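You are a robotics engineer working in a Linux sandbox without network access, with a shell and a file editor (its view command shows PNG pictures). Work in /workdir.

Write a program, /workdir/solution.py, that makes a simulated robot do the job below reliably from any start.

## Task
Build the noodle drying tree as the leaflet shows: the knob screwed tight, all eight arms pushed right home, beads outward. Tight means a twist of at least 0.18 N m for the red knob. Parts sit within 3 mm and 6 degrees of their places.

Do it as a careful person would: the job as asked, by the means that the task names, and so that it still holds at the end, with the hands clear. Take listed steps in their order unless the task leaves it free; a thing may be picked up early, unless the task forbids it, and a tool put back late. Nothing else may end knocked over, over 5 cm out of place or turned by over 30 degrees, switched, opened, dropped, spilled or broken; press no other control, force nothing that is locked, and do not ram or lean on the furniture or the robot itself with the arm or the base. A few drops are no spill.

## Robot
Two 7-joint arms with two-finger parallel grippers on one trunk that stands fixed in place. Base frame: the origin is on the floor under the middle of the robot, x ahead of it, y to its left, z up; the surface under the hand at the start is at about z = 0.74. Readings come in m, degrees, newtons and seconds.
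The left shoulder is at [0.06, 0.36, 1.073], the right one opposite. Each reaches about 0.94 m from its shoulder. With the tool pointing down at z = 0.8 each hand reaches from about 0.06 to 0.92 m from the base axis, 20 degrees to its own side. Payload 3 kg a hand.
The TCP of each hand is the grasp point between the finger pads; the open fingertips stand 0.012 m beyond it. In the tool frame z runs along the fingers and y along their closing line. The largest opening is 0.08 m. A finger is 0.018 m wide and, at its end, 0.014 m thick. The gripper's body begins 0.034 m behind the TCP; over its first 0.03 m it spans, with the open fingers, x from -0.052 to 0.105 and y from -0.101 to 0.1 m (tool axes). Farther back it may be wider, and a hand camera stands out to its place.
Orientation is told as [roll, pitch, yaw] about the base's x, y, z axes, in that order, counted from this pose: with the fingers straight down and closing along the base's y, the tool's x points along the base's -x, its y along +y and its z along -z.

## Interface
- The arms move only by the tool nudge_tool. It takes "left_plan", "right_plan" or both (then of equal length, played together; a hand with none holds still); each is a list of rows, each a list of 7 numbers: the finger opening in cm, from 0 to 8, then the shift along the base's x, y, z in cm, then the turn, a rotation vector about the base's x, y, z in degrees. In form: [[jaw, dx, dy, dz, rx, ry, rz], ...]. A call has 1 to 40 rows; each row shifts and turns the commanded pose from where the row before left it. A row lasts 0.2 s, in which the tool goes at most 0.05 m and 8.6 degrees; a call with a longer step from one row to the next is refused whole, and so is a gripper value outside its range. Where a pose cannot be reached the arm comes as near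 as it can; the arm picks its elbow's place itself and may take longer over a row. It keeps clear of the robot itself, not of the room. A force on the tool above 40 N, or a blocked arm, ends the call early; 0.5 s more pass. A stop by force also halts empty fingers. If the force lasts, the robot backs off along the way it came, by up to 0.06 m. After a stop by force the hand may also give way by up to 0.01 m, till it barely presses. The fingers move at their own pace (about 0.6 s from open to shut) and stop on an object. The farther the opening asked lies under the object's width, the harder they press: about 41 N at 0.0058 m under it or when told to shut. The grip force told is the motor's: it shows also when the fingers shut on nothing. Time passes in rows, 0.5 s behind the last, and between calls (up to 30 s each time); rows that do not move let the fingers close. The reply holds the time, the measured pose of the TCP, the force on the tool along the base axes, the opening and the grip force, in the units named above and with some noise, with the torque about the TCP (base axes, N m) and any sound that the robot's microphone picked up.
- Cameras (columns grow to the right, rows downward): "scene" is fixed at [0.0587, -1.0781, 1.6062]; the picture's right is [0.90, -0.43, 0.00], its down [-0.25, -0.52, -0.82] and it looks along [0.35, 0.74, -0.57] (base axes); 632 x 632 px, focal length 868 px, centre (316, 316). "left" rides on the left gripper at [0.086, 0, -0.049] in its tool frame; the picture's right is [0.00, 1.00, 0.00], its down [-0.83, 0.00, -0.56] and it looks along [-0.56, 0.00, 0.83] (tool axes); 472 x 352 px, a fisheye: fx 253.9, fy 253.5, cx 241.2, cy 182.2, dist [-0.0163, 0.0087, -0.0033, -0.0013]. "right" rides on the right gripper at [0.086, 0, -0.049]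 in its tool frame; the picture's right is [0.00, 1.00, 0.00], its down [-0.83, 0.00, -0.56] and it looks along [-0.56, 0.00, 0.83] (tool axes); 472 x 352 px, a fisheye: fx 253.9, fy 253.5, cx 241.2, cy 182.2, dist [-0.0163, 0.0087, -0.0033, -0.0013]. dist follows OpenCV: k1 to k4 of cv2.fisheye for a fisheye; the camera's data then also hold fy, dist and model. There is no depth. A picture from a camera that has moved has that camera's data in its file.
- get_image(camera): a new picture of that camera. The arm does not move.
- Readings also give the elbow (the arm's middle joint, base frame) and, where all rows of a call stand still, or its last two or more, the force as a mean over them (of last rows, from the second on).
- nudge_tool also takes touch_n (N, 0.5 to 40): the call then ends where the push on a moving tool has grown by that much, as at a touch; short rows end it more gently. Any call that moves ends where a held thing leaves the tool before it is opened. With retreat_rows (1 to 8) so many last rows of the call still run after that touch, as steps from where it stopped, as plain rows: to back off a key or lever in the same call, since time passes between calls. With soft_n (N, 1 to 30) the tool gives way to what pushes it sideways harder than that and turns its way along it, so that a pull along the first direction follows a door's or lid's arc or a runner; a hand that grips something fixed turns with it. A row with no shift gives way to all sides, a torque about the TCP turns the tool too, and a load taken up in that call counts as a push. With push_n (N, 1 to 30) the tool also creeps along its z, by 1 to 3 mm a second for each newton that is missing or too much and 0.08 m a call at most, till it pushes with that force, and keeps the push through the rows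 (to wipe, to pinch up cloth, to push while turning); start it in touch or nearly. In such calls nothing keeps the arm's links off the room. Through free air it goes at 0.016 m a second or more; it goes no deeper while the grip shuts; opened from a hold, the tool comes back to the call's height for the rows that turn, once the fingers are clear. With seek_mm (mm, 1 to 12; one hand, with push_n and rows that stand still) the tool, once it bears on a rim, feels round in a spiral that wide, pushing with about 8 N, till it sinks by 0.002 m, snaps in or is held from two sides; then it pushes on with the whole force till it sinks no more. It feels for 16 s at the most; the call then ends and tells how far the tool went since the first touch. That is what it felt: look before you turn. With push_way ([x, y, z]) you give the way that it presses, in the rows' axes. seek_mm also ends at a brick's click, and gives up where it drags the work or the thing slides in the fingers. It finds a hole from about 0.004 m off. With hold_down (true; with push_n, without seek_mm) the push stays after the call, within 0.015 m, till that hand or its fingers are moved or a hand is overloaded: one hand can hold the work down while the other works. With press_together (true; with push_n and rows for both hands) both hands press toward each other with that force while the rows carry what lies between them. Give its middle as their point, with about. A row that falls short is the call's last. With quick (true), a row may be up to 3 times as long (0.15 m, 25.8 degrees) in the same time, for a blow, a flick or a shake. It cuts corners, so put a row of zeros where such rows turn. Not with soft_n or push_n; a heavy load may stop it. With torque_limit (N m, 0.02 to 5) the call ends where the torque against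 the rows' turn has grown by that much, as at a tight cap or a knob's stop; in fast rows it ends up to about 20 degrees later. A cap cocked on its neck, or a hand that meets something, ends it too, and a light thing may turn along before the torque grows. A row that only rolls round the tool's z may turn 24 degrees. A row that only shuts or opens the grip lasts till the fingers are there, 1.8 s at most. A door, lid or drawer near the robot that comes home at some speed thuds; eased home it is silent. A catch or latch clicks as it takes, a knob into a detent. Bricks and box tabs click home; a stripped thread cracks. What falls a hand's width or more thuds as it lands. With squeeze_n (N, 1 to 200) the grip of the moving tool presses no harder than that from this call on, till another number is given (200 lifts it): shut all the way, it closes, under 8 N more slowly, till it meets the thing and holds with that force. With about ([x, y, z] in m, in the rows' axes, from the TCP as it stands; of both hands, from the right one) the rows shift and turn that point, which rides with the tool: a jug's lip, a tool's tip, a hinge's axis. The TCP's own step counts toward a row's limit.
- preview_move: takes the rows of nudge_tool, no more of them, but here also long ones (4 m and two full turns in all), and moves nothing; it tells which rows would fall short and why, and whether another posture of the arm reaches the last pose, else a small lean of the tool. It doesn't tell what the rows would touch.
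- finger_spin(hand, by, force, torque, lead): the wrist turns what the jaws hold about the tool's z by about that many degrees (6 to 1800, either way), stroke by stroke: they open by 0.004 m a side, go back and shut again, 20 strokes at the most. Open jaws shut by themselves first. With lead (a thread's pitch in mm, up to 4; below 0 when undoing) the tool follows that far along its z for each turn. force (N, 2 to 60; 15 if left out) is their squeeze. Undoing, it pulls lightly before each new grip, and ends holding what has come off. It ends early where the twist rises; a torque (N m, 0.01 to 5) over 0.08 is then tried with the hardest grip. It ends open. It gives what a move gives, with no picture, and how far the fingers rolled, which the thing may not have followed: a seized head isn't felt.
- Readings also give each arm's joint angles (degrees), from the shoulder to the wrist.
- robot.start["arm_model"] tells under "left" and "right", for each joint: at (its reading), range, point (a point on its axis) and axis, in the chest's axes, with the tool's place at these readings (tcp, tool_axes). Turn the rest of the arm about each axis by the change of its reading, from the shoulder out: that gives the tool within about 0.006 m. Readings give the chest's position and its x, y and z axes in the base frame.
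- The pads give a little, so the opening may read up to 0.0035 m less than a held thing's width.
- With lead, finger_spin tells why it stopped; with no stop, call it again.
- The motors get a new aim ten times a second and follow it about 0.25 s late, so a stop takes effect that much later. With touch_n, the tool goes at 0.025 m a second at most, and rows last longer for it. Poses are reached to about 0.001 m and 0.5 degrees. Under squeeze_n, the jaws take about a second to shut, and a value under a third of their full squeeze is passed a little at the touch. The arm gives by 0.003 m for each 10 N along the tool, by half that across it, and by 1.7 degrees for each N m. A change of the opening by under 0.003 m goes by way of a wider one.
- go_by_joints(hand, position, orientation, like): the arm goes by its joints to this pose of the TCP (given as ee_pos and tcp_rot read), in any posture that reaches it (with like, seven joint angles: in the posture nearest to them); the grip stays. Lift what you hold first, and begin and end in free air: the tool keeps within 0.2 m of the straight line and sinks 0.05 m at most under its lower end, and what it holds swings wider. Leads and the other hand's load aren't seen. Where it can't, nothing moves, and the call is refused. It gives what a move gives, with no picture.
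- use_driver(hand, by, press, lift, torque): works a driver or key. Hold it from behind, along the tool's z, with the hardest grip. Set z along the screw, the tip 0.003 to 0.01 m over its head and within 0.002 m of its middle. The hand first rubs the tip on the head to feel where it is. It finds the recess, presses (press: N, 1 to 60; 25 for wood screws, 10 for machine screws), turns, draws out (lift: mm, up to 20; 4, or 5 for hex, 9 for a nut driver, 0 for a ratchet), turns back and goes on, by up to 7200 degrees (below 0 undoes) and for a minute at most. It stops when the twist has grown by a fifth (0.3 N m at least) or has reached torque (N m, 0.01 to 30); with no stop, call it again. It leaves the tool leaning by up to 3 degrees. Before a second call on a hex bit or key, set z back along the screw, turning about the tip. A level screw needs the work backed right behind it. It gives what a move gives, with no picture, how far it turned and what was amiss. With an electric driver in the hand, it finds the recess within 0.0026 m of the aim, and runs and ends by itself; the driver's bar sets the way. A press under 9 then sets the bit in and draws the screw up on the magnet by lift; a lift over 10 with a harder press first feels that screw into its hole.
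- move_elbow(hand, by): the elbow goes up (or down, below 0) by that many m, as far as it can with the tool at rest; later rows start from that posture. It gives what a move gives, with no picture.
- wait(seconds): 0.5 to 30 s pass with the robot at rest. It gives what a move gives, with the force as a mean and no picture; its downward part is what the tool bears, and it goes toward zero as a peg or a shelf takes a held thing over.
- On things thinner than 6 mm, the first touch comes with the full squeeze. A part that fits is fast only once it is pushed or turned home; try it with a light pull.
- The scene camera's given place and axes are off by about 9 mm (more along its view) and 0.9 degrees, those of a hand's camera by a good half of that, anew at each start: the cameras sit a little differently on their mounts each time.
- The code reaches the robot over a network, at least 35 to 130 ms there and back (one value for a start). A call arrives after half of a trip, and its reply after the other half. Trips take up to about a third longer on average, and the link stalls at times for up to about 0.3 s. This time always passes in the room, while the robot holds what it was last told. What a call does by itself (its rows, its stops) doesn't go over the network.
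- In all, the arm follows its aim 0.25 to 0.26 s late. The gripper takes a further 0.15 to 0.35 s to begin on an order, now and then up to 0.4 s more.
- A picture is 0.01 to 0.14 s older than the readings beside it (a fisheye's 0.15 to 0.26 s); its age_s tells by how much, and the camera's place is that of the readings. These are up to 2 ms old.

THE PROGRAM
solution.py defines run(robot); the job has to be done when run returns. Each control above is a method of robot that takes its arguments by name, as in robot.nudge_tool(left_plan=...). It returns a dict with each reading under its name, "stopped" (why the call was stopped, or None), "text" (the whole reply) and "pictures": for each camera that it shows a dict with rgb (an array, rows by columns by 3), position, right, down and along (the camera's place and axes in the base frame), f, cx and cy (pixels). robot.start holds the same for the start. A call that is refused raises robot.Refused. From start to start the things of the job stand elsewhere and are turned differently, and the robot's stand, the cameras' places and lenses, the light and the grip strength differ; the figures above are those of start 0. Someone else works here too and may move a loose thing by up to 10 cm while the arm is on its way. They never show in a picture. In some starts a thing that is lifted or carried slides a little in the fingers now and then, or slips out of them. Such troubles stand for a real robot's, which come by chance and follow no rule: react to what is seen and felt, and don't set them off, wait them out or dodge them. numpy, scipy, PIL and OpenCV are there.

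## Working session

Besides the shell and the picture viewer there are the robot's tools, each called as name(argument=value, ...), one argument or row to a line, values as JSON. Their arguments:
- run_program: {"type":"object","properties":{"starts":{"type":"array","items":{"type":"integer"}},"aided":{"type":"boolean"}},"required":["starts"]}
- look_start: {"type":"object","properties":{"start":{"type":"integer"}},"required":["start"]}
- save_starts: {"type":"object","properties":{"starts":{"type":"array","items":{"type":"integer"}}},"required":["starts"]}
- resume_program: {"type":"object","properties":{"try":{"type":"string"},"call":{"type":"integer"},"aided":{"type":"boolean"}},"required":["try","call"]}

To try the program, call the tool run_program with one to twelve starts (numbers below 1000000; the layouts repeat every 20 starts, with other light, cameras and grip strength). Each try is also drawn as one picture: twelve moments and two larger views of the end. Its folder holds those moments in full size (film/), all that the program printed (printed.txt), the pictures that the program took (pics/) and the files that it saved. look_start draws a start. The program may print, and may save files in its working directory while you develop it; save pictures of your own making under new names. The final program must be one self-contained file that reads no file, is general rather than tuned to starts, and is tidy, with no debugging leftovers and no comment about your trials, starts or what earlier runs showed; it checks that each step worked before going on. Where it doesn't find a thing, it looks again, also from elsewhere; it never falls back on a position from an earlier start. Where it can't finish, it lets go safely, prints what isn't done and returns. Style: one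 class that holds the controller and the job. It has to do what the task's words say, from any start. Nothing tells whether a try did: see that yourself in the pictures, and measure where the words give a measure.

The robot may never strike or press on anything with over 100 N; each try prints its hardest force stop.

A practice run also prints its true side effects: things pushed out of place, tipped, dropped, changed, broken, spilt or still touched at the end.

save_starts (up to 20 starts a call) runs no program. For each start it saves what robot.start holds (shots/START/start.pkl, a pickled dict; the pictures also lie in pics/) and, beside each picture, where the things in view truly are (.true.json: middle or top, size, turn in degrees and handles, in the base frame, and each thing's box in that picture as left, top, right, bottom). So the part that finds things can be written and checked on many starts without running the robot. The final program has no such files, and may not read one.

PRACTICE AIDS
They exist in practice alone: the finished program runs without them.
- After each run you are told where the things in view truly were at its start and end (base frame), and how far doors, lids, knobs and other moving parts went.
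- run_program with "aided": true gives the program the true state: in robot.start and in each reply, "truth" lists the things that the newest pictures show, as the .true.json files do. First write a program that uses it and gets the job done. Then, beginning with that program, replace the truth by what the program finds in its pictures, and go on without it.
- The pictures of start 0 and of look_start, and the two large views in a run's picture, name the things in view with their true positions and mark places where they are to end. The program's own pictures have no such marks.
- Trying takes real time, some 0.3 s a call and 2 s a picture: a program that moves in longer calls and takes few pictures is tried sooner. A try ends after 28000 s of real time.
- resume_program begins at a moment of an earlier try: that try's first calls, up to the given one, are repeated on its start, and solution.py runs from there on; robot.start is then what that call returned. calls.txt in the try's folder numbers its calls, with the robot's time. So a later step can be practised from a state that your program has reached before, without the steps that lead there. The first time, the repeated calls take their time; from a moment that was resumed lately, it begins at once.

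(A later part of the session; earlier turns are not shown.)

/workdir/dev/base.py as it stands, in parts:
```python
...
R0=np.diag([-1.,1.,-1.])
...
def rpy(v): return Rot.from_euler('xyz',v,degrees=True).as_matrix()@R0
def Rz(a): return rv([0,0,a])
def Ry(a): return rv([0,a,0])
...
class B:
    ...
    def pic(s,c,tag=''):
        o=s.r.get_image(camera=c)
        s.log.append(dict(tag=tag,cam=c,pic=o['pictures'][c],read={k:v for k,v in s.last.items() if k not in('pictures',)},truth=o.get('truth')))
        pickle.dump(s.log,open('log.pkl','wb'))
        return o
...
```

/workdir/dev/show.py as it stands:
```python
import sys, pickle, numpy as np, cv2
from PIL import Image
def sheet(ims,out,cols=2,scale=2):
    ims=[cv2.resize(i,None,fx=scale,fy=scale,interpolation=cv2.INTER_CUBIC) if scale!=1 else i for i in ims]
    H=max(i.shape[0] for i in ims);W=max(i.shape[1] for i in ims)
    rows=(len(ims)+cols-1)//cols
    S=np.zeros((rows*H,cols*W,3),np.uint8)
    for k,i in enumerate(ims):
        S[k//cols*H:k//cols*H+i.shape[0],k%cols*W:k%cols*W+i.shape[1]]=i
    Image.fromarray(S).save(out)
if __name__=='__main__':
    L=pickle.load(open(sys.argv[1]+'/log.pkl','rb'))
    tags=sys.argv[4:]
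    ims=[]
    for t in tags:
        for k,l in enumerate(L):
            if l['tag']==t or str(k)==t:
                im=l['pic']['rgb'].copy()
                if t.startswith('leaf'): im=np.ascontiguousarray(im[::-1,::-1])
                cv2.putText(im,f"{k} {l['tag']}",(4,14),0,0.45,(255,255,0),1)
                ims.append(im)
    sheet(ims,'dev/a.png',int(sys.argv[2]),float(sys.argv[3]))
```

View /workdir/dev/a.png

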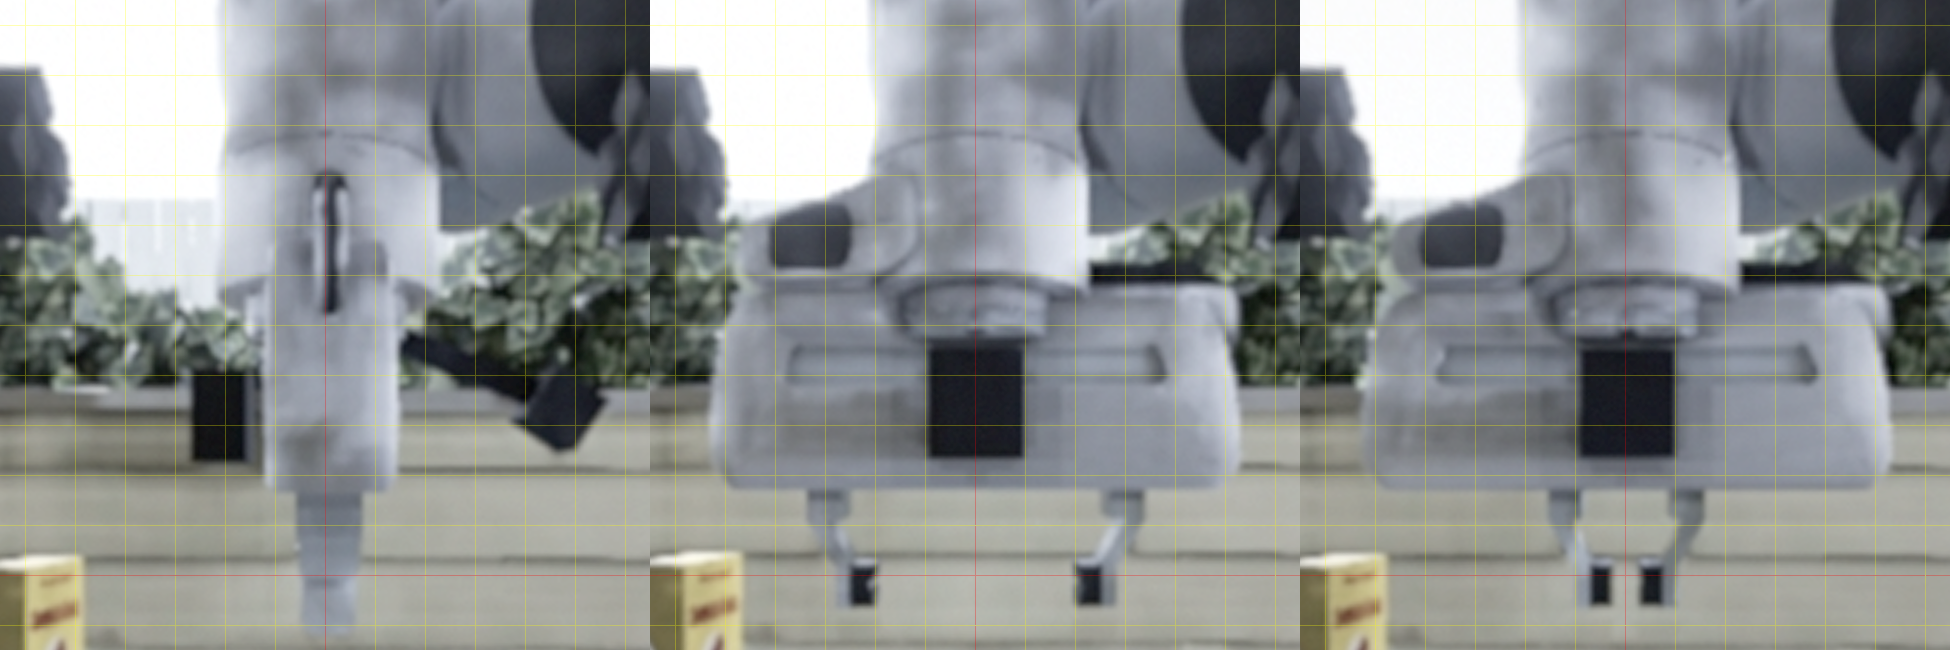

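```bash
cd /workdir; cat > dev/base2.py <<'E'
def T(R=np.eye(3),t=(0,0,0)):
    M=np.eye(4); M[:3,:3]=R; M[:3,3]=t; return M
inv=np.linalg.inv
class C(B):
    def __init__(s,robot):
        B.__init__(s,robot); s.cmd={h:T(s.pose(h)[1],s.pose(h)[0]) for h in ('left','right')}; s.rd=dict(robot.start)
    def pose(s,h): r=getattr(s,'rd',s.last); return np.array(r[h+'_ee_pos']),rpy(r[h+'_tcp_rot'])
    def M(s,h): p,R=s.pose(h); return T(R,p)
    def upd(s,o,h,tag):
        s.rd.update(o); s.last=s.rd
        extra={k:v for k,v in o.items() if not k.startswith(('left_','right_','chest','truth','pictures','text','time_s','stopped')) and 'allow' not in k}
        e=s.M(h)[:3,3]-s.cmd[h][:3,3]; w=Rot.from_matrix(s.M(h)[:3,:3]@s.cmd[h][:3,:3].T).as_rotvec(degrees=True)
        print(f"{o['time_s']:.0f} {tag} {h[0]} p{o[h+'_ee_pos']} e{np.round(e*1000,1)}{np.round(w,1)} F{o.get(h+'_mean force',o[h+'_contact_force'])} T{o[h+'_wrist_torque']} w{o[h+'_grip_width']} g{o[h+'_gripper_force']}",o['stopped'] or '',extra or '')
        return o
    def go(s,h,M=None,jaw=None,step=0.04,ang=8,z=1,tag='go',**k):
        A=s.cmd[h]; M=A if M is None else M
        if jaw is not None: s.jaw[h]=jaw
        w=Rot.from_matrix(M[:3,:3]@A[:3,:3].T).as_rotvec(degrees=True); d=M[:3,3]-A[:3,3]
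        n=int(min(40-z,max(1,np.ceil(np.linalg.norm(d)/step),np.ceil(np.linalg.norm(w)/ang))))
        rows=[[float(x) for x in [s.jaw[h],*(d/n*100),*(w/n)]]]*n+[[s.jaw[h],0,0,0,0,0,0]]*z
        o=s.r.nudge_tool(**{h+'_plan':rows},**k); s.cmd[h]=M.copy(); s.upd(o,h,tag)
        if o['stopped'] or 'push_n' in k or 'soft_n' in k: s.cmd[h]=s.M(h)
        return o
    def by(s,h,d,**k): return s.go(h,T(t=d)@s.cmd[h],**k)
    def wait(s,h,t=0.5,tag='wait'): return s.upd(s.r.wait(seconds=t),h,tag)
    def truth(s,names,cam='scene'):
        o=s.pic(cam,'truth')
        for x in o.get('truth',[]):
            if x['name'] in names: print('   TRUE',x['name'],x['centre'],x['yaw'],x['tilt'],x['foot_top_z'],{k:v for k,v in x.items() if k not in('name','centre','yaw','tilt','foot_top_z','size')})
    def joints(s,h,M,like=None):
        k={} if like is None else dict(like=like)
        o=s.r.go_by_joints(hand=h,position=M[:3,3].tolist(),orientation=Rot.from_matrix(M[:3,:3]@R0).as_euler('xyz',degrees=True).tolist(),**k); s.cmd[h]=M.copy(); s.upd(o,h,'joints'); print(o[h+'_joint angles'])
def up(M,z): return T(t=(0,0,z))@M
E
cat > dev/e4.py <<'E'
def run(robot):
    b=C(robot); h='left'
    P=T(Rz(-95.8)@Ry(90),(.57945,.35612,.752))
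    Rg=Rz(-95.8)@Ry(22)@R0
    G=T(Rg,(P@[0,0,.11,1])[:3]+[0,0,.005])
    b.go(h,up(G,.1),jaw=5); b.go(h,G,step=.02); b.go(h,jaw=0,z=6); b.pic(h,'post grip')
    b.go(h,up(G,.15)); b.wait(h,1); b.pic(h,'post up')
    H=inv(P)@G
    S=T(Rz(-95.8),(.53075,-.04317,.795))
    b.go(h,up(S,.03)@H); print(b.rd[h+'_joint angles']); b.go(h,up(S,.006)@H,step=.005,z=3); b.pic(h,'post over'); b.truth(['square post'])
    for i in range(3):
        o=b.by(h,[0,0,-.015],step=.002,touch_n=6); b.wait(h)
        if o['stopped']: break
    b.truth(['square post','marble foot'])
    for i in range(2):
        o=b.by(h,[0,0,-.015],step=.001,touch_n=10); b.wait(h)
        b.truth(['square post','marble foot'])
    o=b.by(h,[0,0,.004],step=.001,touch_n=10); b.wait(h)
    b.truth(['square post','marble foot']); b.pic(h,'post in')
E
cat dev/base.py dev/base2.py dev/e4.py > solution.py
```

```text
(no output)
```

run_program(
  starts=[0],
  aided=true,
)

```text
start 0: the program ran to its end; ended at 40 s after 28 calls; force stops 1, the hardest at 40 N; side effects: none; picture: runs/005_start0/film.png
truly, at the start (base frame, m): marble foot middle [0.531, -0.043, 0.767], turned 174.0 degrees; square post middle [0.568, 0.242, 0.752], turned 84.0 degrees; green hub middle [0.52, -0.394, 0.759], turned 91.0 degrees; drying arm middle [0.359, 0.17, 0.763], turned -111.0 degrees; drying arm middle [0.344, 0.133, 0.763], turned -111.0 degrees; drying arm middle [0.331, 0.097, 0.763], turned -111.0 degrees; drying arm middle [0.317, 0.062, 0.763], turned -111.0 degrees; drying arm middle [0.32, -0.229, 0.763], turned -64.0 degrees; drying arm middle [0.338, -0.265, 0.763], turned -64.0 degrees; drying arm middle [0.354, -0.299, 0.763], turned -64.0 degrees; drying arm middle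 [0.37, -0.331, 0.763], turned -64.0 degrees; red knob middle [0.644, -0.41, 0.757], turned -47.0 degrees; notched rest middle [0.343, 0.114, 0.751], turned -111.0 degrees; notched rest middle [0.351, -0.278, 0.751], turned -64.0 degrees; leaflet middle [0.827, -0.114, 0.873], turned -91.0 degrees
truly, at the end (base frame, m): marble foot middle [0.531, -0.043, 0.767], turned 174.0 degrees; square post middle [0.589, 0.188, 0.752], turned 76.0 degrees; green hub middle [0.52, -0.394, 0.759], turned 91.0 degrees; drying arm middle [0.359, 0.17, 0.763], turned -111.0 degrees; drying arm middle [0.344, 0.133, 0.763], turned -111.0 degrees; drying arm middle [0.331, 0.097, 0.763], turned -111.0 degrees; drying arm middle [0.317, 0.062, 0.763], turned -111.0 degrees; drying arm middle [0.32, -0.229, 0.763], turned -64.0 degrees; drying arm middle [0.338, -0.265, 0.763], turned -64.0 degrees; drying arm middle [0.354, -0.299, 0.763], turned -64.0 degrees; drying arm middle [0.37, -0.331, 0.763], turned -64.0 degrees; red knob middle [0.644, -0.41, 0.757], turned -47.0 degrees; notched rest middle [0.343, 0.114, 0.751], turned -111.0 degrees; leaflet middle [0.827, -0.114, 0.873], turned -91.0 degrees; notched rest middle [0.351, -0.278, 0.751], turned -64.0 degrees
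] e[-0.7  0.8 -0.1][-0.1  0.2 -0.1] F[-0.5, 0.8, -1.1] T[-0.02, 0.0, -0.01] w0.0 g29.8  {'stops so far': '1, the hardest at 40 N'}
20 wait l p[0.5306, -0.0375, 0.896] e[-0.7  0.7  0. ][-0.1  0.2 -0.1] F[-0.04, -0.03, -0.03] T[-0.02, -0.03, 0.01] w0.0 g30.4  {'stops so far': '1, the hardest at 40 N'}
22 go l p[0.5312, -0.038, 0.8797] e[-0.1  0.2 -1.3][-0.1  0.2 -0.1] F[0.8, -0.7, -0.7] T[0.02, -0.02, -0.02] w0.0 g30.1  {'stops so far': '1, the hardest at 40 N'}
23 wait l p[0.5312, -0.0379, 0.8798] e[-0.1  0.3 -1.2][-0.1  0.2 -0.1] F[-0.14, 0.03, -0.03] T[0.02, 0.0, 0.0] w0.0 g30.2  {'stops so far': '1, the hardest at 40 N'}
25 go l p[0.5312, -0.0378, 0.8645] e[-0.1  0.4 -1.5][-0.1  0.2 -0.1] F[0.0, 0.2, -0.6] T[0.03, 0.01, -0.02] w0.0 g30.7  {'stops so far': '1, the hardest at 40 N'}
26 wait l p[0.5312, -0.0378, 0.8646] e[-0.1  0.4 -1.4][-0.1  0.2 -0.1] F[0.11, -0.04, 0.07] T[-0.04, 0.01, -0.02] w0.0 g30.3  {'stops so far': '1, the hardest at 40 N'}
   TRUE marble foot [0.531, -0.043, 0.767] 174.0 0 [0.74, 0.795] {}
   TRUE square post [0.589, 0.188, 0.752] 76.0 90 [0.74, 0.764] {}
31 go l p[0.5314, -0.0374, 0.8504] e[ 0.1  0.8 -0.6][-0.1  0.2 -0.1] F[0.5, 0.8, -0.4] T[0.04, 0.04, -0.02] w0.0 g30.3  {'stops so far': '1, the hardest at 40 N'}
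32 wait l p[0.5314, -0.0374, 0.8504] e[ 0.1  0.8 -0.6][-0.1  0.2 -0.1] F[0.01, 0.22, 0.03] T[-0.03, -0.01, -0.01] w0.0 g30.3  {'stops so far': '1, the hardest at 40 N'}
   TRUE marble foot [0.531, -0.043, 0.767] 174.0 0 [0.74, 0.795] {}
   TRUE square post [0.589, 0.188, 0.752] 76.0 90 [0.74, 0.764] {}
36 go l p[0.5318, -0.0379, 0.8353] e[ 0.5  0.3 -0.7][-0.1  0.2 -0.2] F[0.7, -0.3, -0.3] T[-0.01, 0.01, -0.01] w0.0 g30.1  {'stops so far': '1, the hardest at 40 N'}
37 wait l p[0.5319, -0.0379, 0.8354] e[ 0.6  0.3 -0.6][-0.1  0.2 -0.1] F[0.04, -0.16, -0.38] T[0.03, 0.02, -0.02] w0.0 g29.8  {'stops so far': '1, the hardest at 40 N'}
   TRUE marble foot [0.531, -0.043, 0.767] 174.0 0 [0.74, 0.795] {}
   TRUE square post [0.589, 0.188, 0.752] 76.0 90 [0.74, 0.764] {}
39 go l p[0.5323, -0.0379, 0.8399] e[ 1.   0.3 -0.1][-0.1  0.2 -0.2] F[0.2, -0.3, 0.3] T[0.03, 0.01, -0.01] w0.0 g29.8  {'stops so far': '1, the hardest at 40 N'}
40 wait l p[0.5323, -0.0379, 0.8398] e[ 1.   0.3 -0.2][-0.1  0.2 -0.1] F[-0.09, 0.16, -0.03] T[-0.02, 0.0, 0.01] w0.0 g30.2  {'stops so far': '1, the hardest at 40 N'}
   TRUE marble foot [0.531, -0.043, 0.767] 174.0 0 [0.74, 0.795] {}
   TRUE square post [0.589, 0.188, 0.752] 76.0 90 [0.74, 0.764] {}
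```

```bash
cd /workdir; d=$(ls -d runs/* | tail -1); echo $d; cut -c1-420 $d/printed.txt | head -9; python3 dev/show.py $d 3 1 0 1 2
```

```text
runs/005_start0
3 go l p[0.5652, 0.2471, 0.8562] e[-3.1  0.4 -0.8][ 0.   0.1 -0.2] F[-0.3, -0.3, 0.1] T[-0.06, -0.04, -0.01] w0.0502 g0.1  
5 go l p[0.5679, 0.246, 0.779] e[-0.4 -0.7 22. ][ 0.  -0.  -0.2] F[-0.1, 0.2, 1.5] T[-0.03, -0.03, -0.01] w0.0498 g0.0 stopped in row 6 (left hand): the force on the tool passed its limit at 40 N (the readings are from after the stop); the commanded pose is now the measured one {'stops so far': '1, the hardest at 40 N'}
8 go l p[0.5679, 0.2462, 0.779] e[0.  0.2 0. ][0. 0. 0.] F[0.06, -0.23, 0.19] T[0.04, 0.03, -0.02] w0.0 g30.1  {'stops so far': '1, the hardest at 40 N'}
9 go l p[0.5668, 0.2469, 0.907] e[-1.5  0.2  0. ][-0.1 -0.1 -0.1] F[-0.4, -0.1, 0.3] T[0.03, 0.0, 0.01] w0.0 g29.5  {'stops so far': '1, the hardest at 40 N'}
11 wait l p[0.5669, 0.2468, 0.9067] e[-1.4  0.1 -0.3][ 0.  -0.  -0.2] F[0.04, -0.19, 0.05] T[0.01, -0.01, 0.04] w0.0 g30.2  {'stops so far': '1, the hardest at 40 N'}
14 go l p[0.5311, -0.0379, 0.9344] e[-0.2  0.3 -0.6][-0.1  0.2 -0.1] F[-0.3, 0.2, -0.3] T[0.03, 0.02, -0.04] w0.0 g30.0  {'stops so far': '1, the hardest at 40 N'}
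[-7.2, 27.0, 38.0, 121.9, 83.9, 46.7, -140.1]
16 go l p[0.5314, -0.0377, 0.91] e[ 0.1  0.5 -1. ][-0.1  0.2 -0.1] F[0.01, -0.08, -0.14] T[0.0, -0.03, 0.01] w0.0 g30.3  {'stops so far': '1, the hardest at 40 N'}
   TRUE square post [0.589, 0.188, 0.752] 76.0 90 [0.74, 0.764] {}
```

View /workdir/dev/a.png

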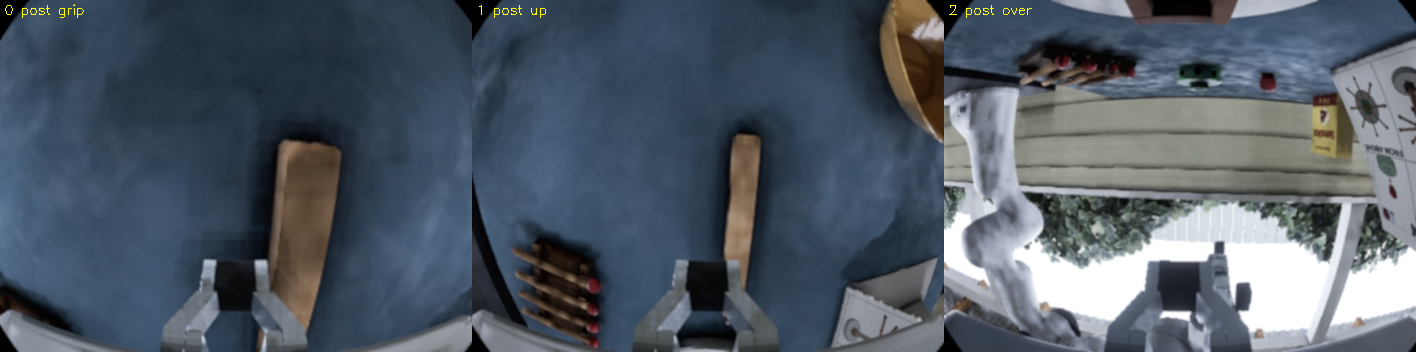

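```bash
cd /workdir; python3 - <<'E'
s=open('dev/e4.py').read()
s=s.replace("""    b.go(h,up(G,.1),jaw=5); b.go(h,G,step=.02);""","""    b.go(h,up(G,.1),jaw=5)
    for z in (.06,.03):
        b.go(h,up(G,z)); x=[x for x in b.pic(h,'hover')['truth'] if x['name']=='square post'][0]; print(x)
        if abs(x['yaw']-84)>1:
            a=x['yaw']-180; P=T(Rz(a)@Ry(90),x['centre'])@T(t=(0,0,-.1155)); G=T(Rz(a)@Ry(22)@R0,(P@[0,0,.11,1])[:3]+[0,0,.005])
    b.go(h,up(G,.03),z=2); b.go(h,G,step=.02,touch_n=5);""")
open('dev/e4.py','w').write(s)
E
cat dev/base.py dev/base2.py dev/e4.py > solution.py
```

```text
(no output)
```

run_program(
  starts=[0],
  aided=true,
)

```text
start 0: the program ran to its end; ended at 39 s after 33 calls; force stops 0; side effects: noodle post is still touched; picture: runs/006_start0/film.png
truly, at the start (base frame, m): marble foot middle [0.531, -0.043, 0.767], turned 174.0 degrees; square post middle [0.568, 0.242, 0.752], turned 84.0 degrees; green hub middle [0.52, -0.394, 0.759], turned 91.0 degrees; drying arm middle [0.359, 0.17, 0.763], turned -111.0 degrees; drying arm middle [0.344, 0.133, 0.763], turned -111.0 degrees; drying arm middle [0.331, 0.097, 0.763], turned -111.0 degrees; drying arm middle [0.317, 0.062, 0.763], turned -111.0 degrees; drying arm middle [0.32, -0.229, 0.763], turned -64.0 degrees; drying arm middle [0.338, -0.265, 0.763], turned -64.0 degrees; drying arm middle [0.354, -0.299, 0.763], turned -64.0 degrees; drying arm middle [0.37, -0.331, 0.763], turned -64.0 degrees; red knob middle [0.644, -0.41, 0.757], turned -47.0 degrees; notched rest middle [0.343, 0.114, 0.751], turned -111.0 degrees; notched rest middle [0.351, -0.278, 0.751], turned -64.0 degrees; leaflet middle [0.827, -0.114, 0.873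], turned -91.0 degrees
truly, at the end (base frame, m): marble foot middle [0.531, -0.043, 0.767], turned 174.0 degrees; square post middle [0.53, -0.043, 0.884], turned -96.0 degrees; green hub middle [0.52, -0.394, 0.759], turned 91.0 degrees; drying arm middle [0.359, 0.17, 0.763], turned -111.0 degrees; drying arm middle [0.344, 0.133, 0.763], turned -111.0 degrees; drying arm middle [0.331, 0.097, 0.763], turned -111.0 degrees; drying arm middle [0.317, 0.062, 0.763], turned -111.0 degrees; drying arm middle [0.32, -0.229, 0.763], turned -64.0 degrees; drying arm middle [0.338, -0.265, 0.763], turned -64.0 degrees; drying arm middle [0.354, -0.299, 0.763], turned -64.0 degrees; drying arm middle [0.37, -0.331, 0.763], turned -64.0 degrees; red knob middle [0.644, -0.41, 0.757], turned -47.0 degrees; notched rest middle [0.343, 0.114, 0.751], turned -111.0 degrees; leaflet middle [0.827, -0.114, 0.873], turned -91.0 degrees; notched rest middle [0.351, -0.278, 0.751], turned -64.0 degrees
.8953] e[-0.7  0.4 -0.7][-0.2 -0.3 -0.1] F[1.9, -1.1, -0.3] T[-0.08, -0.18, 0.03] w0.0236 g40.8  
23 wait l p[0.5306, -0.0378, 0.8953] e[-0.7  0.4 -0.7][-0.2 -0.3 -0.2] F[1.77, -0.71, -0.11] T[-0.08, -0.18, 0.0] w0.0236 g41.6  
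26 go l p[0.5311, -0.0381, 0.8798] e[-0.2  0.1 -1.2][-0.1 -0.1 -0.1] F[0.6, -0.7, -1.4] T[-0.03, -0.11, 0.05] w0.0236 g41.3  
27 wait l p[0.5312, -0.0381, 0.88] e[-0.1  0.1 -1. ][-0.1 -0.1 -0.1] F[0.32, -0.52, -1.25] T[-0.02, -0.04, 0.01] w0.0236 g41.0  
28 go l p[0.5317, -0.0383, 0.8752] e[ 0.4 -0.1  9.2][-0.1  0.  -0.2] F[0.0, -0.1, 0.4] T[0.03, 0.01, -0.01] w0.0236 g40.8 stopped in row 5 (left hand): the force on the tool changed by as much as was asked; the commanded pose now lies on the row's line, as far along as the tool got 
30 wait l p[0.5316, -0.0383, 0.8752] e[-0.1  0.   0. ][ 0.1 -0.  -0. ] F[0.18, -0.1, 0.29] T[0.02, -0.02, -0.05] w0.0236 g41.4  
   TRUE marble foot [0.531, -0.043, 0.767] 174.0 0 [0.74, 0.795] {}
   TRUE square post [0.531, -0.043, 0.881] -96.0 0 [0.765, 0.996] {}
32 go l p[0.5314, -0.0382, 0.8752] e[-0.3  0.1 15. ][-0.  -0.1  0.1] F[1.0, -0.7, 0.2] T[-0.01, -0.04, 0.01] w0.0236 g41.4 stopped in row 7 (left hand): the force on the tool changed by as much as was asked; the commanded pose now lies on the row's line, as far along as the tool got 
32 wait l p[0.5314, -0.0382, 0.8752] e[0. 0. 0.][0. 0. 0.] F[0.19, -0.07, 0.31] T[-0.04, -0.03, -0.04] w0.0236 g40.8  
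   TRUE marble foot [0.531, -0.043, 0.767] 174.0 0 [0.74, 0.795] {}
   TRUE square post [0.531, -0.043, 0.881] -96.0 0 [0.765, 0.996] {}
34 go l p[0.5313, -0.0382, 0.8752] e[-0.1  0.  15. ][0. 0. 0.] F[-0.8, 0.8, -0.5] T[-0.03, -0.04, 0.01] w0.0236 g41.5 stopped in row 6 (left hand): the force on the tool changed by as much as was asked; the commanded pose now lies on the row's line, as far along as the tool got 
36 wait l p[0.5313, -0.0382, 0.8752] e[0. 0. 0.][0. 0. 0.] F[0.17, -0.57, 0.33] T[-0.01, -0.03, 0.0] w0.0236 g41.2  
   TRUE marble foot [0.531, -0.043, 0.767] 174.0 0 [0.74, 0.795] {}
   TRUE square post [0.531, -0.043, 0.881] -96.0 0 [0.765, 0.996] {}
37 go l p[0.5307, -0.0379, 0.8784] e[-0.6  0.3 -0.8][-0.  -0.3  0. ] F[2.5, -0.6, -2.9] T[-0.01, -0.18, 0.04] w0.0236 g41.3  
38 wait l p[0.5307, -0.0379, 0.8785] e[-0.6  0.3 -0.7][-0.  -0.3  0. ] F[2.24, -0.81, -1.27] T[-0.07, -0.2, 0.03] w0.0236 g40.8  
   TRUE marble foot [0.531, -0.043, 0.767] 174.0 0 [0.74, 0.795] {}
   TRUE square post [0.53, -0.043, 0.884] -96.0 0 [0.768, 0.999] {}
```

```bash
cd /workdir; d=$(ls -d runs/* | tail -1); echo $d; cut -c1-300 $d/printed.txt | head -16
```

```text
runs/006_start0
3 go l p[0.5652, 0.2473, 0.8563] e[-3.1  0.6 -0.7][ 0.   0.3 -0.2] F[-0.3, -0.1, 0.1] T[-0.07, -0.04, -0.01] w0.0502 g0.1  
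4 go l p[0.567, 0.2456, 0.8169] e[-1.3 -1.1 -0.1][0.  0.3 0. ] F[-0.4, -0.3, -0.3] T[-0.01, -0.01, -0.01] w0.0502 g0.0  
{'name': 'square post', 'centre': [0.568, 0.242, 0.752], 'size': [0.024, 0.024, 0.231], 'yaw': 84.0, 'tilt': 90, 'foot_top_z': [0.74, 0.764]}
6 go l p[0.568, 0.247, 0.7867] e[-0.3  0.3 -0.3][ 0.   0.2 -0. ] F[-0.4, 0.7, 0.6] T[0.01, -0.03, 0.05] w0.0502 g0.1  
{'name': 'square post', 'centre': [0.568, 0.242, 0.752], 'size': [0.024, 0.024, 0.231], 'yaw': 84.0, 'tilt': 90, 'foot_top_z': [0.74, 0.764]}
7 go l p[0.5679, 0.2472, 0.7866] e[-0.4  0.5 -0.4][ 0.   0.3 -0.1] F[0.02, 0.07, -0.33] T[-0.03, 0.0, 0.02] w0.0502 g0.1  
9 go l p[0.5687, 0.2468, 0.7566] e[ 0.4  0.1 -0.4][ 0.   0.3 -0.1] F[-0.7, 0.2, 0.1] T[-0.01, 0.04, 0.0] w0.0502 g0.0  
11 go l p[0.5687, 0.2468, 0.7566] e[ 0.4  0.1 -0.4][ 0.   0.2 -0.1] F[-0.16, -0.07, -0.04] T[0.0, 0.02, 0.03] w0.0236 g41.2  
13 go l p[0.5662, 0.2483, 0.9089] e[-2.1  1.6  1.9][ 0.   0.3 -0.1] F[0.4, -0.2, -0.8] T[-0.03, -0.01, 0.04] w0.0236 g41.2  
14 wait l p[0.5662, 0.2482, 0.9088] e[-2.1  1.5  1.8][ 0.   0.3 -0.1] F[0.07, 0.18, -0.72] T[0.0, -0.02, 0.02] w0.0236 g40.8  
18 go l p[0.5319, -0.0382, 0.9351] e[ 0.6 -0.   0.1][-0.1  0.  -0.2] F[-0.3, -0.3, -0.4] T[0.0, 0.01, -0.03] w0.0236 g40.7  
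[-4.9, 26.3, 35.4, 121.7, 84.7, 47.8, -140.2]
20 go l p[0.531, -0.0382, 0.9097] e[-0.3 -0.  -1.3][-0.   0.  -0.1] F[0.08, -0.06, -1.1] T[0.02, 0.03, -0.03] w0.0236 g40.6  
   TRUE square post [0.53, -0.043, 0.915] -96.0 0 [0.8, 1.031] {}
22 go l p[0.5306, -0.0378, 0.8953] e[-0.7  0.4 -0.7][-0.2 -0.3 -0.1] F[1.9, -1.1, -0.3] T[-0.08, -0.18, 0.03] w0.0236 g40.8  
23 wait l p[0.5306, -0.0378, 0.8953] e[-0.7  0.4 -0.7][-0.2 -0.3 -0.2] F[1.77, -0.71, -0.11] T[-0.08, -0.18, 0.0] w0.0236 g41.6  
```

```bash
cd /workdir; tail -5 runs/006_start0/calls.txt; cat > dev/e5.py <<'E'
def run(robot):
    b=C(robot); h='left'; b.jaw[h]=0
    b.by(h,[0.0005,0,-.008],step=.002,touch_n=8)
    b.go(h,jaw=6,z=5); b.go(h,b.cmd[h]@T(t=(0,0,-.08))); b.truth(['square post','marble foot'])
    b.go(h,T(Rz(-60)@R0,(.45,.35,1.05)))
    h='right'
    G=T(R0,(.5201,-.3936,.780))
    b.go(h,up(G,.06),jaw=6); b.truth(['green hub'],h); b.go(h,G,step=.02,touch_n=5); b.go(h,jaw=0,z=6); b.pic(h,'hub grip')
    b.go(h,up(G,.28)); b.wait(h,1); b.pic(h,'hub up')
    S=T(Rz(-5.8-1.1)@R0,(.53075,-.04317,.95+.04))
    b.go(h,up(S,.055)); b.go(h,up(S,.048),step=.003,z=2); b.pic(h,'hub over'); b.truth(['green hub','square post'])
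    for i in range(4):
        o=b.by(h,[0,0,-.015],step=.002,touch_n=6); b.wait(h)
        if o['stopped']: break
    b.truth(['green hub','square post']); b.pic(h,'hub on')
    b.go(h,jaw=6,z=5); b.by(h,[0,0,.06]); b.truth(['green hub','square post']); b.pic(h,'hub left')
    G=T(R0,(.6442,-.41,.763))
    b.go(h,up(G,.28)); b.go(h,up(G,.06)); b.truth(['red knob'],h); b.go(h,G,step=.02,touch_n=5); b.go(h,jaw=0,z=6); b.pic(h,'knob grip')
    b.go(h,up(G,.28)); b.wait(h,1); b.pic(h,'knob up')
    S=T(R0,(.53075,-.04317,.988+.023))
    b.go(h,up(S,.03)); b.go(h,up(S,.014),step=.003,z=2); b.pic(h,'knob over'); b.truth(['red knob','green hub'])
    o=b.by(h,[0,0,-.015],step=.001,touch_n=4); b.wait(h); b.truth(['red knob','green hub']); b.wait(h)
E
cat dev/base.py dev/base2.py dev/e5.py > solution.py
```

```text
29 35.6 s get_image
30 37.4 s nudge_tool
31 38.5 s wait
32 38.5 s get_image
33 38.6 s get_image
```

resume_program(
  try="006_start0",
  call=31,
  aided=true,
)

```text
start 0: the program ran to its end; ended at 104 s after 48 calls; force stops 0; side effects: noodle knob is still touched; picture: runs/007_start0/film.png
truly, at the start (base frame, m): marble foot middle [0.531, -0.043, 0.767], turned 174.0 degrees; square post middle [0.568, 0.242, 0.752], turned 84.0 degrees; green hub middle [0.52, -0.394, 0.759], turned 91.0 degrees; drying arm middle [0.359, 0.17, 0.763], turned -111.0 degrees; drying arm middle [0.344, 0.133, 0.763], turned -111.0 degrees; drying arm middle [0.331, 0.097, 0.763], turned -111.0 degrees; drying arm middle [0.317, 0.062, 0.763], turned -111.0 degrees; drying arm middle [0.32, -0.229, 0.763], turned -64.0 degrees; drying arm middle [0.338, -0.265, 0.763], turned -64.0 degrees; drying arm middle [0.354, -0.299, 0.763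], turned -64.0 degrees; drying arm middle [0.37, -0.331, 0.763], turned -64.0 degrees; red knob middle [0.644, -0.41, 0.757], turned -47.0 degrees; notched rest middle [0.343, 0.114, 0.751], turned -111.0 degrees; notched rest middle [0.351, -0.278, 0.751], turned -64.0 degrees; leaflet middle [0.827, -0.114, 0.873], turned -91.0 degrees
truly, at the end (base frame, m): marble foot middle [0.531, -0.043, 0.767], turned 174.0 degrees; square post middle [0.531, -0.043, 0.88], turned -96.0 degrees; green hub middle [0.531, -0.043, 0.969], turned 84.0 degrees; drying arm middle [0.359, 0.17, 0.763], turned -111.0 degrees; drying arm middle [0.344, 0.133, 0.763], turned -111.0 degrees; drying arm middle [0.331, 0.097, 0.763], turned -111.0 degrees; drying arm middle [0.317, 0.062, 0.763], turned -111.0 degrees; drying arm middle [0.32, -0.229, 0.763], turned -64.0 degrees; drying arm middle [0.338, -0.265, 0.763], turned -64.0 degrees; drying arm middle [0.354, -0.299, 0.763], turned -64.0 degrees; drying arm middle [0.37, -0.331, 0.763], turned -64.0 degrees; red knob middle [0.531, -0.043, 1.011], turned -47.0 degrees; leaflet middle [0.827, -0.114, 0.873], turned -91.0 degrees; notched rest middle [0.343, 0.114, 0.751], turned -111.0 degrees; notched rest middle [0.351, -0.278, 0.751], turned -64.0 degrees
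 far along as the tool got 
75 wait r p[0.5313, -0.0437, 0.9897] e[0.  0.1 0. ][-0.  -0.1 -0. ] F[-0.02, 0.05, 0.21] T[-0.05, 0.01, 0.01] w0.033 g41.2  
   TRUE square post [0.531, -0.043, 0.881] -96.0 0 [0.765, 0.996] {}
   TRUE green hub [0.532, -0.044, 0.969] 84.0 0 [0.95, 0.988] {}
78 go r p[0.5313, -0.0437, 0.9897] e[0.  0.1 0. ][-0.  -0.1 -0.5] F[-0.01, -0.09, -0.02] T[0.02, 0.0, 0.0] w0.06 g0.0  
79 go r p[0.5307, -0.0446, 1.0478] e[-0.6 -0.8 -1.9][-0.  -0.1 -0.5] F[0.5, 0.4, -0.4] T[-0.01, -0.01, -0.03] w0.06 g0.0  
   TRUE square post [0.531, -0.043, 0.88] -96.0 0 [0.765, 0.996] {}
   TRUE green hub [0.531, -0.043, 0.969] 84.0 0 [0.95, 0.988] {}
82 go r p[0.6432, -0.4094, 1.043] e[-1.   0.6 -0. ][ 0.1  0.2 -0.3] F[0.2, 0.2, -0.3] T[0.02, 0.01, 0.0] w0.06 g0.1  
84 go r p[0.6419, -0.4083, 0.8215] e[-2.3  1.7 -1.5][ 0.   0.2 -0.3] F[0.7, 0.5, -0.5] T[0.0, -0.04, 0.01] w0.06 g0.1  
   TRUE red knob [0.644, -0.41, 0.757] -47.0 0 [0.74, 0.774] {}
87 go r p[0.644, -0.4087, 0.761] e[-0.2  1.3 -2. ][ 0.   0.2 -0.3] F[-0.7, -0.3, -0.7] T[-0.01, -0.01, -0.01] w0.06 g0.2  
90 go r p[0.644, -0.4087, 0.7611] e[-0.2  1.3 -1.9][ 0.   0.2 -0.3] F[0.03, -0.04, 0.14] T[-0.01, 0.05, -0.03] w0.0309 g41.5  
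92 go r p[0.6437, -0.4086, 1.0419] e[-0.5  1.4 -1.1][ 0.   0.2 -0.3] F[0.2, 0.2, 1.1] T[0.0, 0.0, 0.04] w0.0309 g40.7  
94 wait r p[0.6438, -0.4085, 1.0414] e[-0.4  1.5 -1.6][ 0.   0.2 -0.3] F[-0.06, -0.05, 0.02] T[0.0, 0.03, 0.05] w0.0309 g41.2  
96 go r p[0.531, -0.0416, 1.0404] e[ 0.2  1.6 -0.6][ 0.   0.2 -0.2] F[0.2, 0.4, -0.3] T[0.05, -0.01, -0.01] w0.0308 g41.2  
99 go r p[0.5303, -0.0423, 1.0243] e[-0.5  0.9 -0.7][ 0.   0.2 -0.3] F[-0.17, 0.01, -0.55] T[0.01, 0.02, 0.01] w0.0308 g40.9  
   TRUE green hub [0.531, -0.043, 0.969] 84.0 0 [0.95, 0.988] {}
   TRUE red knob [0.531, -0.042, 1.02] -47.0 0 [1.003, 1.037] {}
102 go r p[0.5303, -0.0427, 1.0153] e[-0.5  0.5  5.3][ 0.   0.2 -0.3] F[0.9, -0.2, 0.9] T[0.01, -0.01, -0.05] w0.0308 g41.0 stopped in row 10 (right hand): the force on the tool changed by as much as was asked; the commanded pose now lies on the row's line, as far along as the tool got 
103 wait r p[0.5303, -0.0427, 1.0153] e[0. 0. 0.][0. 0. 0.] F[0.09, -0.28, 0.17] T[-0.03, 0.04, -0.01] w0.0308 g41.0  
   TRUE green hub [0.531, -0.043, 0.969] 84.0 0 [0.95, 0.988] {}
   TRUE red knob [0.531, -0.043, 1.011] -47.0 0 [0.994, 1.028] {}
104 wait r p[0.5303, -0.0427, 1.0153] e[0. 0. 0.][0. 0. 0.] F[0.0, -0.23, -0.1] T[-0.03, -0.04, 0.01] w0.0308 g41.1
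```

```bash
cd /workdir; d=$(ls -d runs/* | tail -1); echo $d; cut -c1-200 $d/printed.txt | head -28; tail -2 $d/calls.txt; python3 dev/show.py $d 4 1 'hub grip' 'hub up' 'hub over' 'hub on' 'hub left' 'knob grip' 'knob up' 'knob over'
```

```text
runs/007_start0
40 go l p[0.531, -0.0381, 0.875] e[ 0.  -0.4  4.2][ 0.2  0.3 -0. ] F[0.0, -0.6, -0.2] T[0.02, 0.0, -0.01] w0.0238 g41.1 stopped in row 6 (left hand): the force on the tool changed by as much as was as
42 go l p[0.531, -0.0381, 0.875] e[0. 0. 0.][0. 0. 0.] F[0.06, -0.07, 0.31] T[-0.02, 0.03, 0.01] w0.0597 g0.0  
44 go l p[0.5388, 0.037, 0.9057] e[0.5 1.3 0.7][ 0.  -0.   0.1] F[0.1, 0.7, 0.1] T[0.02, -0.04, -0.03] w0.0597 g0.0  
   TRUE marble foot [0.531, -0.043, 0.767] 174.0 0 [0.74, 0.795] {}
   TRUE square post [0.531, -0.043, 0.88] -96.0 0 [0.765, 0.996] {}
46 go l p[0.4504, 0.3499, 1.0496] e[ 0.4 -0.1 -0.4][-0.4  0.1  0.1] F[1.0, 0.0, 0.1] T[-0.02, 0.01, 0.01] w0.0597 g0.0  
48 go r p[0.5191, -0.3925, 0.8409] e[-1.   1.1  0.9][0. 0. 0.] F[-0.3, 0.2, -0.3] T[0.03, 0.02, -0.04] w0.0599 g0.1  
   TRUE green hub [0.52, -0.394, 0.759] 91.0 0 [0.74, 0.778] {}
52 go r p[0.5197, -0.3934, 0.7797] e[-0.4  0.2 -0.3][0. 0. 0.] F[-0.7, 0.1, 0.2] T[-0.01, -0.01, 0.0] w0.0599 g0.1  
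54 go r p[0.5198, -0.3935, 0.7797] e[-0.3  0.1 -0.3][-0.1  0.   0. ] F[-0.14, 0.09, 0.18] T[0.0, -0.04, -0.02] w0.033 g40.8  
56 go r p[0.5204, -0.3942, 1.0611] e[ 0.3 -0.6  1.1][0. 0. 0.] F[-0.1, -0.5, -1.4] T[0.01, 0.01, 0.0] w0.033 g40.5  
58 wait r p[0.5205, -0.3941, 1.0609] e[ 0.4 -0.5  0.9][0. 0. 0.] F[-0.13, -0.06, -0.93] T[0.01, 0.01, -0.03] w0.033 g40.5  
60 go r p[0.5302, -0.0431, 1.0479] e[-0.6  0.1  2.9][ 0.1 -0.3  0.2] F[0.2, -0.2, -1.1] T[-0.01, 0.0, -0.01] w0.033 g41.0  
62 go r p[0.5306, -0.0436, 1.0385] e[-0.2 -0.4  0.5][ 0.1 -0.3  0.2] F[0.38, -0.07, -0.61] T[0.01, -0.01, 0.01] w0.033 g40.4  
   TRUE square post [0.531, -0.043, 0.88] -96.0 0 [0.765, 0.996] {}
   TRUE green hub [0.531, -0.044, 1.018] 84.0 0 [0.998, 1.037] {}
65 go r p[0.5303, -0.0428, 1.022] e[-0.5  0.4 -1. ][ 0.1 -0.3  0.2] F[0.9, 1.0, -1.3] T[0.0, 0.01, -0.01] w0.033 g41.1  
66 wait r p[0.5303, -0.0428, 1.022] e[-0.5  0.4 -1. ][ 0.1 -0.3  0.2] F[0.06, -0.08, -0.78] T[-0.01, -0.01, 0.03] w0.033 g41.0  
68 go r p[0.531, -0.044, 1.0078] e[ 0.2 -0.8 -0.2][ 0.1 -0.3  0.2] F[-0.4, 0.3, -0.9] T[-0.01, 0.04, -0.02] w0.033 g41.2  
69 wait r p[0.531, -0.044, 1.0078] e[ 0.2 -0.8 -0.2][ 0.1 -0.3  0.2] F[-0.27, -0.06, -0.62] T[0.01, -0.02, -0.01] w0.033 g41.4  
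71 go r p[0.5305, -0.0429, 0.992] e[-0.3  0.3 -1. ][ 0.1 -0.2  0.2] F[0.7, 0.2, -0.9] T[-0.02, 0.02, 0.0] w0.033 g41.0  
72 wait r p[0.5306, -0.0429, 0.9921] e[-0.2  0.3 -0.9][ 0.1 -0.3  0.2] F[-0.03, -0.07, -0.55] T[0.02, 0.0, -0.03] w0.033 g41.5  
74 go r p[0.5313, -0.0438, 0.9897] e[ 0.5 -0.6 11.7][-0.  -0.2  0.2] F[0.0, 0.4, -0.3] T[-0.04, 0.0, 0.0] w0.033 g40.4 stopped in row 5 (right hand): the force on the tool changed by as much as was as
75 wait r p[0.5313, -0.0437, 0.9897] e[0.  0.1 0. ][-0.  -0.1 -0. ] F[-0.02, 0.05, 0.21] T[-0.05, 0.01, 0.01] w0.033 g41.2  
   TRUE square post [0.531, -0.043, 0.881] -96.0 0 [0.765, 0.996] {}
   TRUE green hub [0.532, -0.044, 0.969] 84.0 0 [0.95, 0.988] {}
78 go r p[0.5313, -0.0437, 0.9897] e[0.  0.1 0. ][-0.  -0.1 -0.5] F[-0.01, -0.09, -0.02] T[0.02, 0.0, 0.0] w0.06 g0.0  
79 go r p[0.5307, -0.0446, 1.0478] e[-0.6 -0.8 -1.9][-0.  -0.1 -0.5] F[0.5, 0.4, -0.4] T[-0.01, -0.01, -0.03] w0.06 g0.0  
78 102.6 s get_image
79 103.7 s wait
```

View /workdir/dev/a.png

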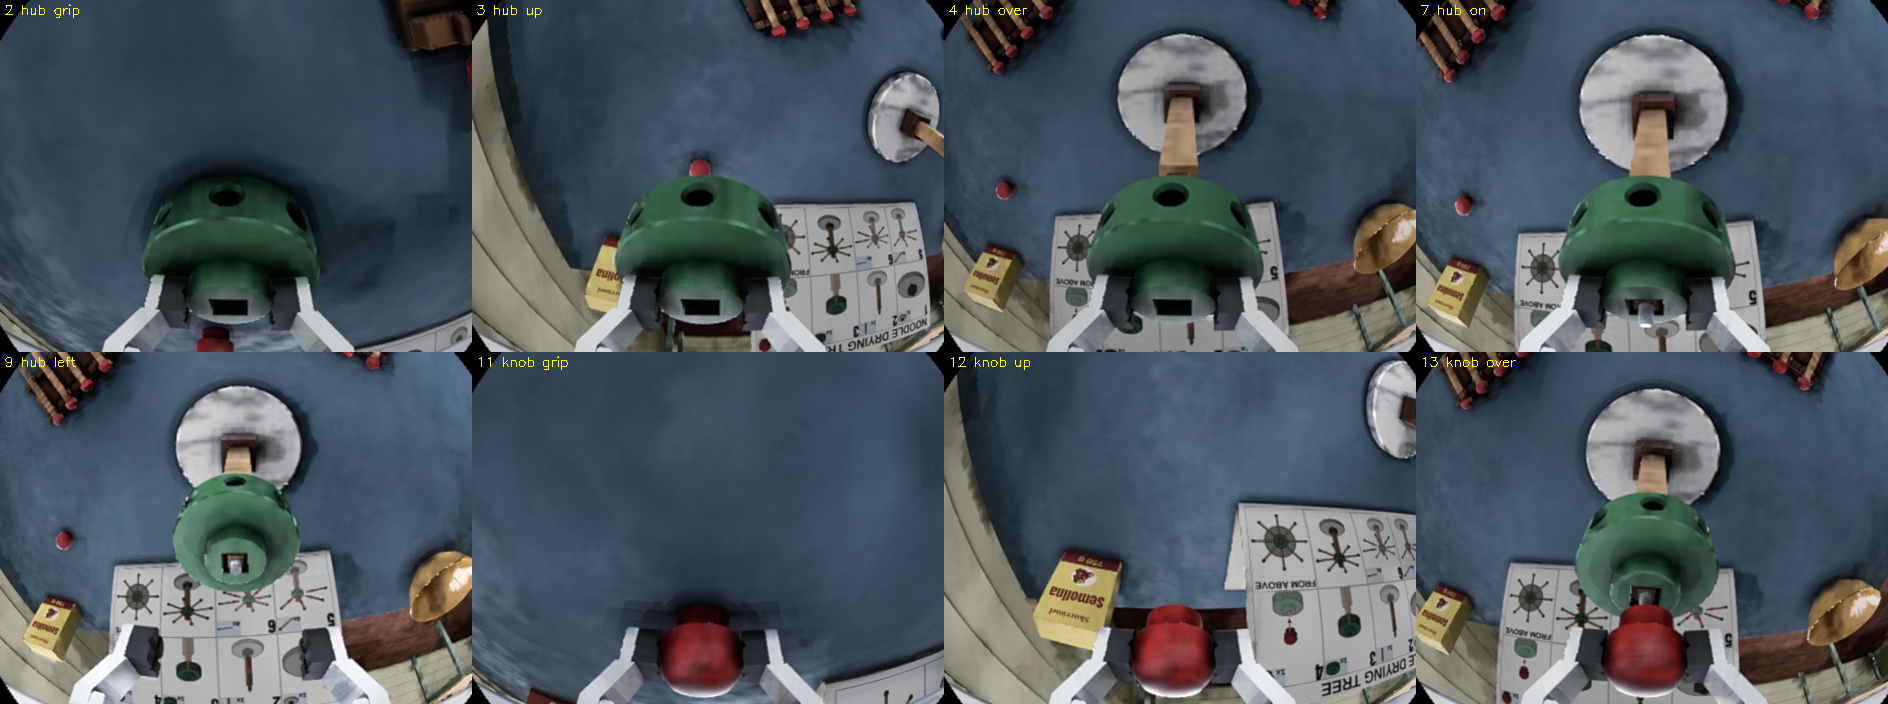

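```bash
cd /workdir; cat > dev/e6.py <<'E'
def run(robot):
    b=C(robot); h='right'; b.jaw[h]=0
    for i in range(5):
        o=robot.finger_spin(hand=h,by=360,force=20,torque=0.25,lead=1.5); 
        print(o['text'].split('chest axes')[-1] if i else o['text']); b.upd(o,h,'spin'); b.truth(['red knob','green hub','marble foot'])
    b.wait(h)
E
cat dev/base.py dev/base2.py dev/e6.py > solution.py
```

```text
(no output)
```

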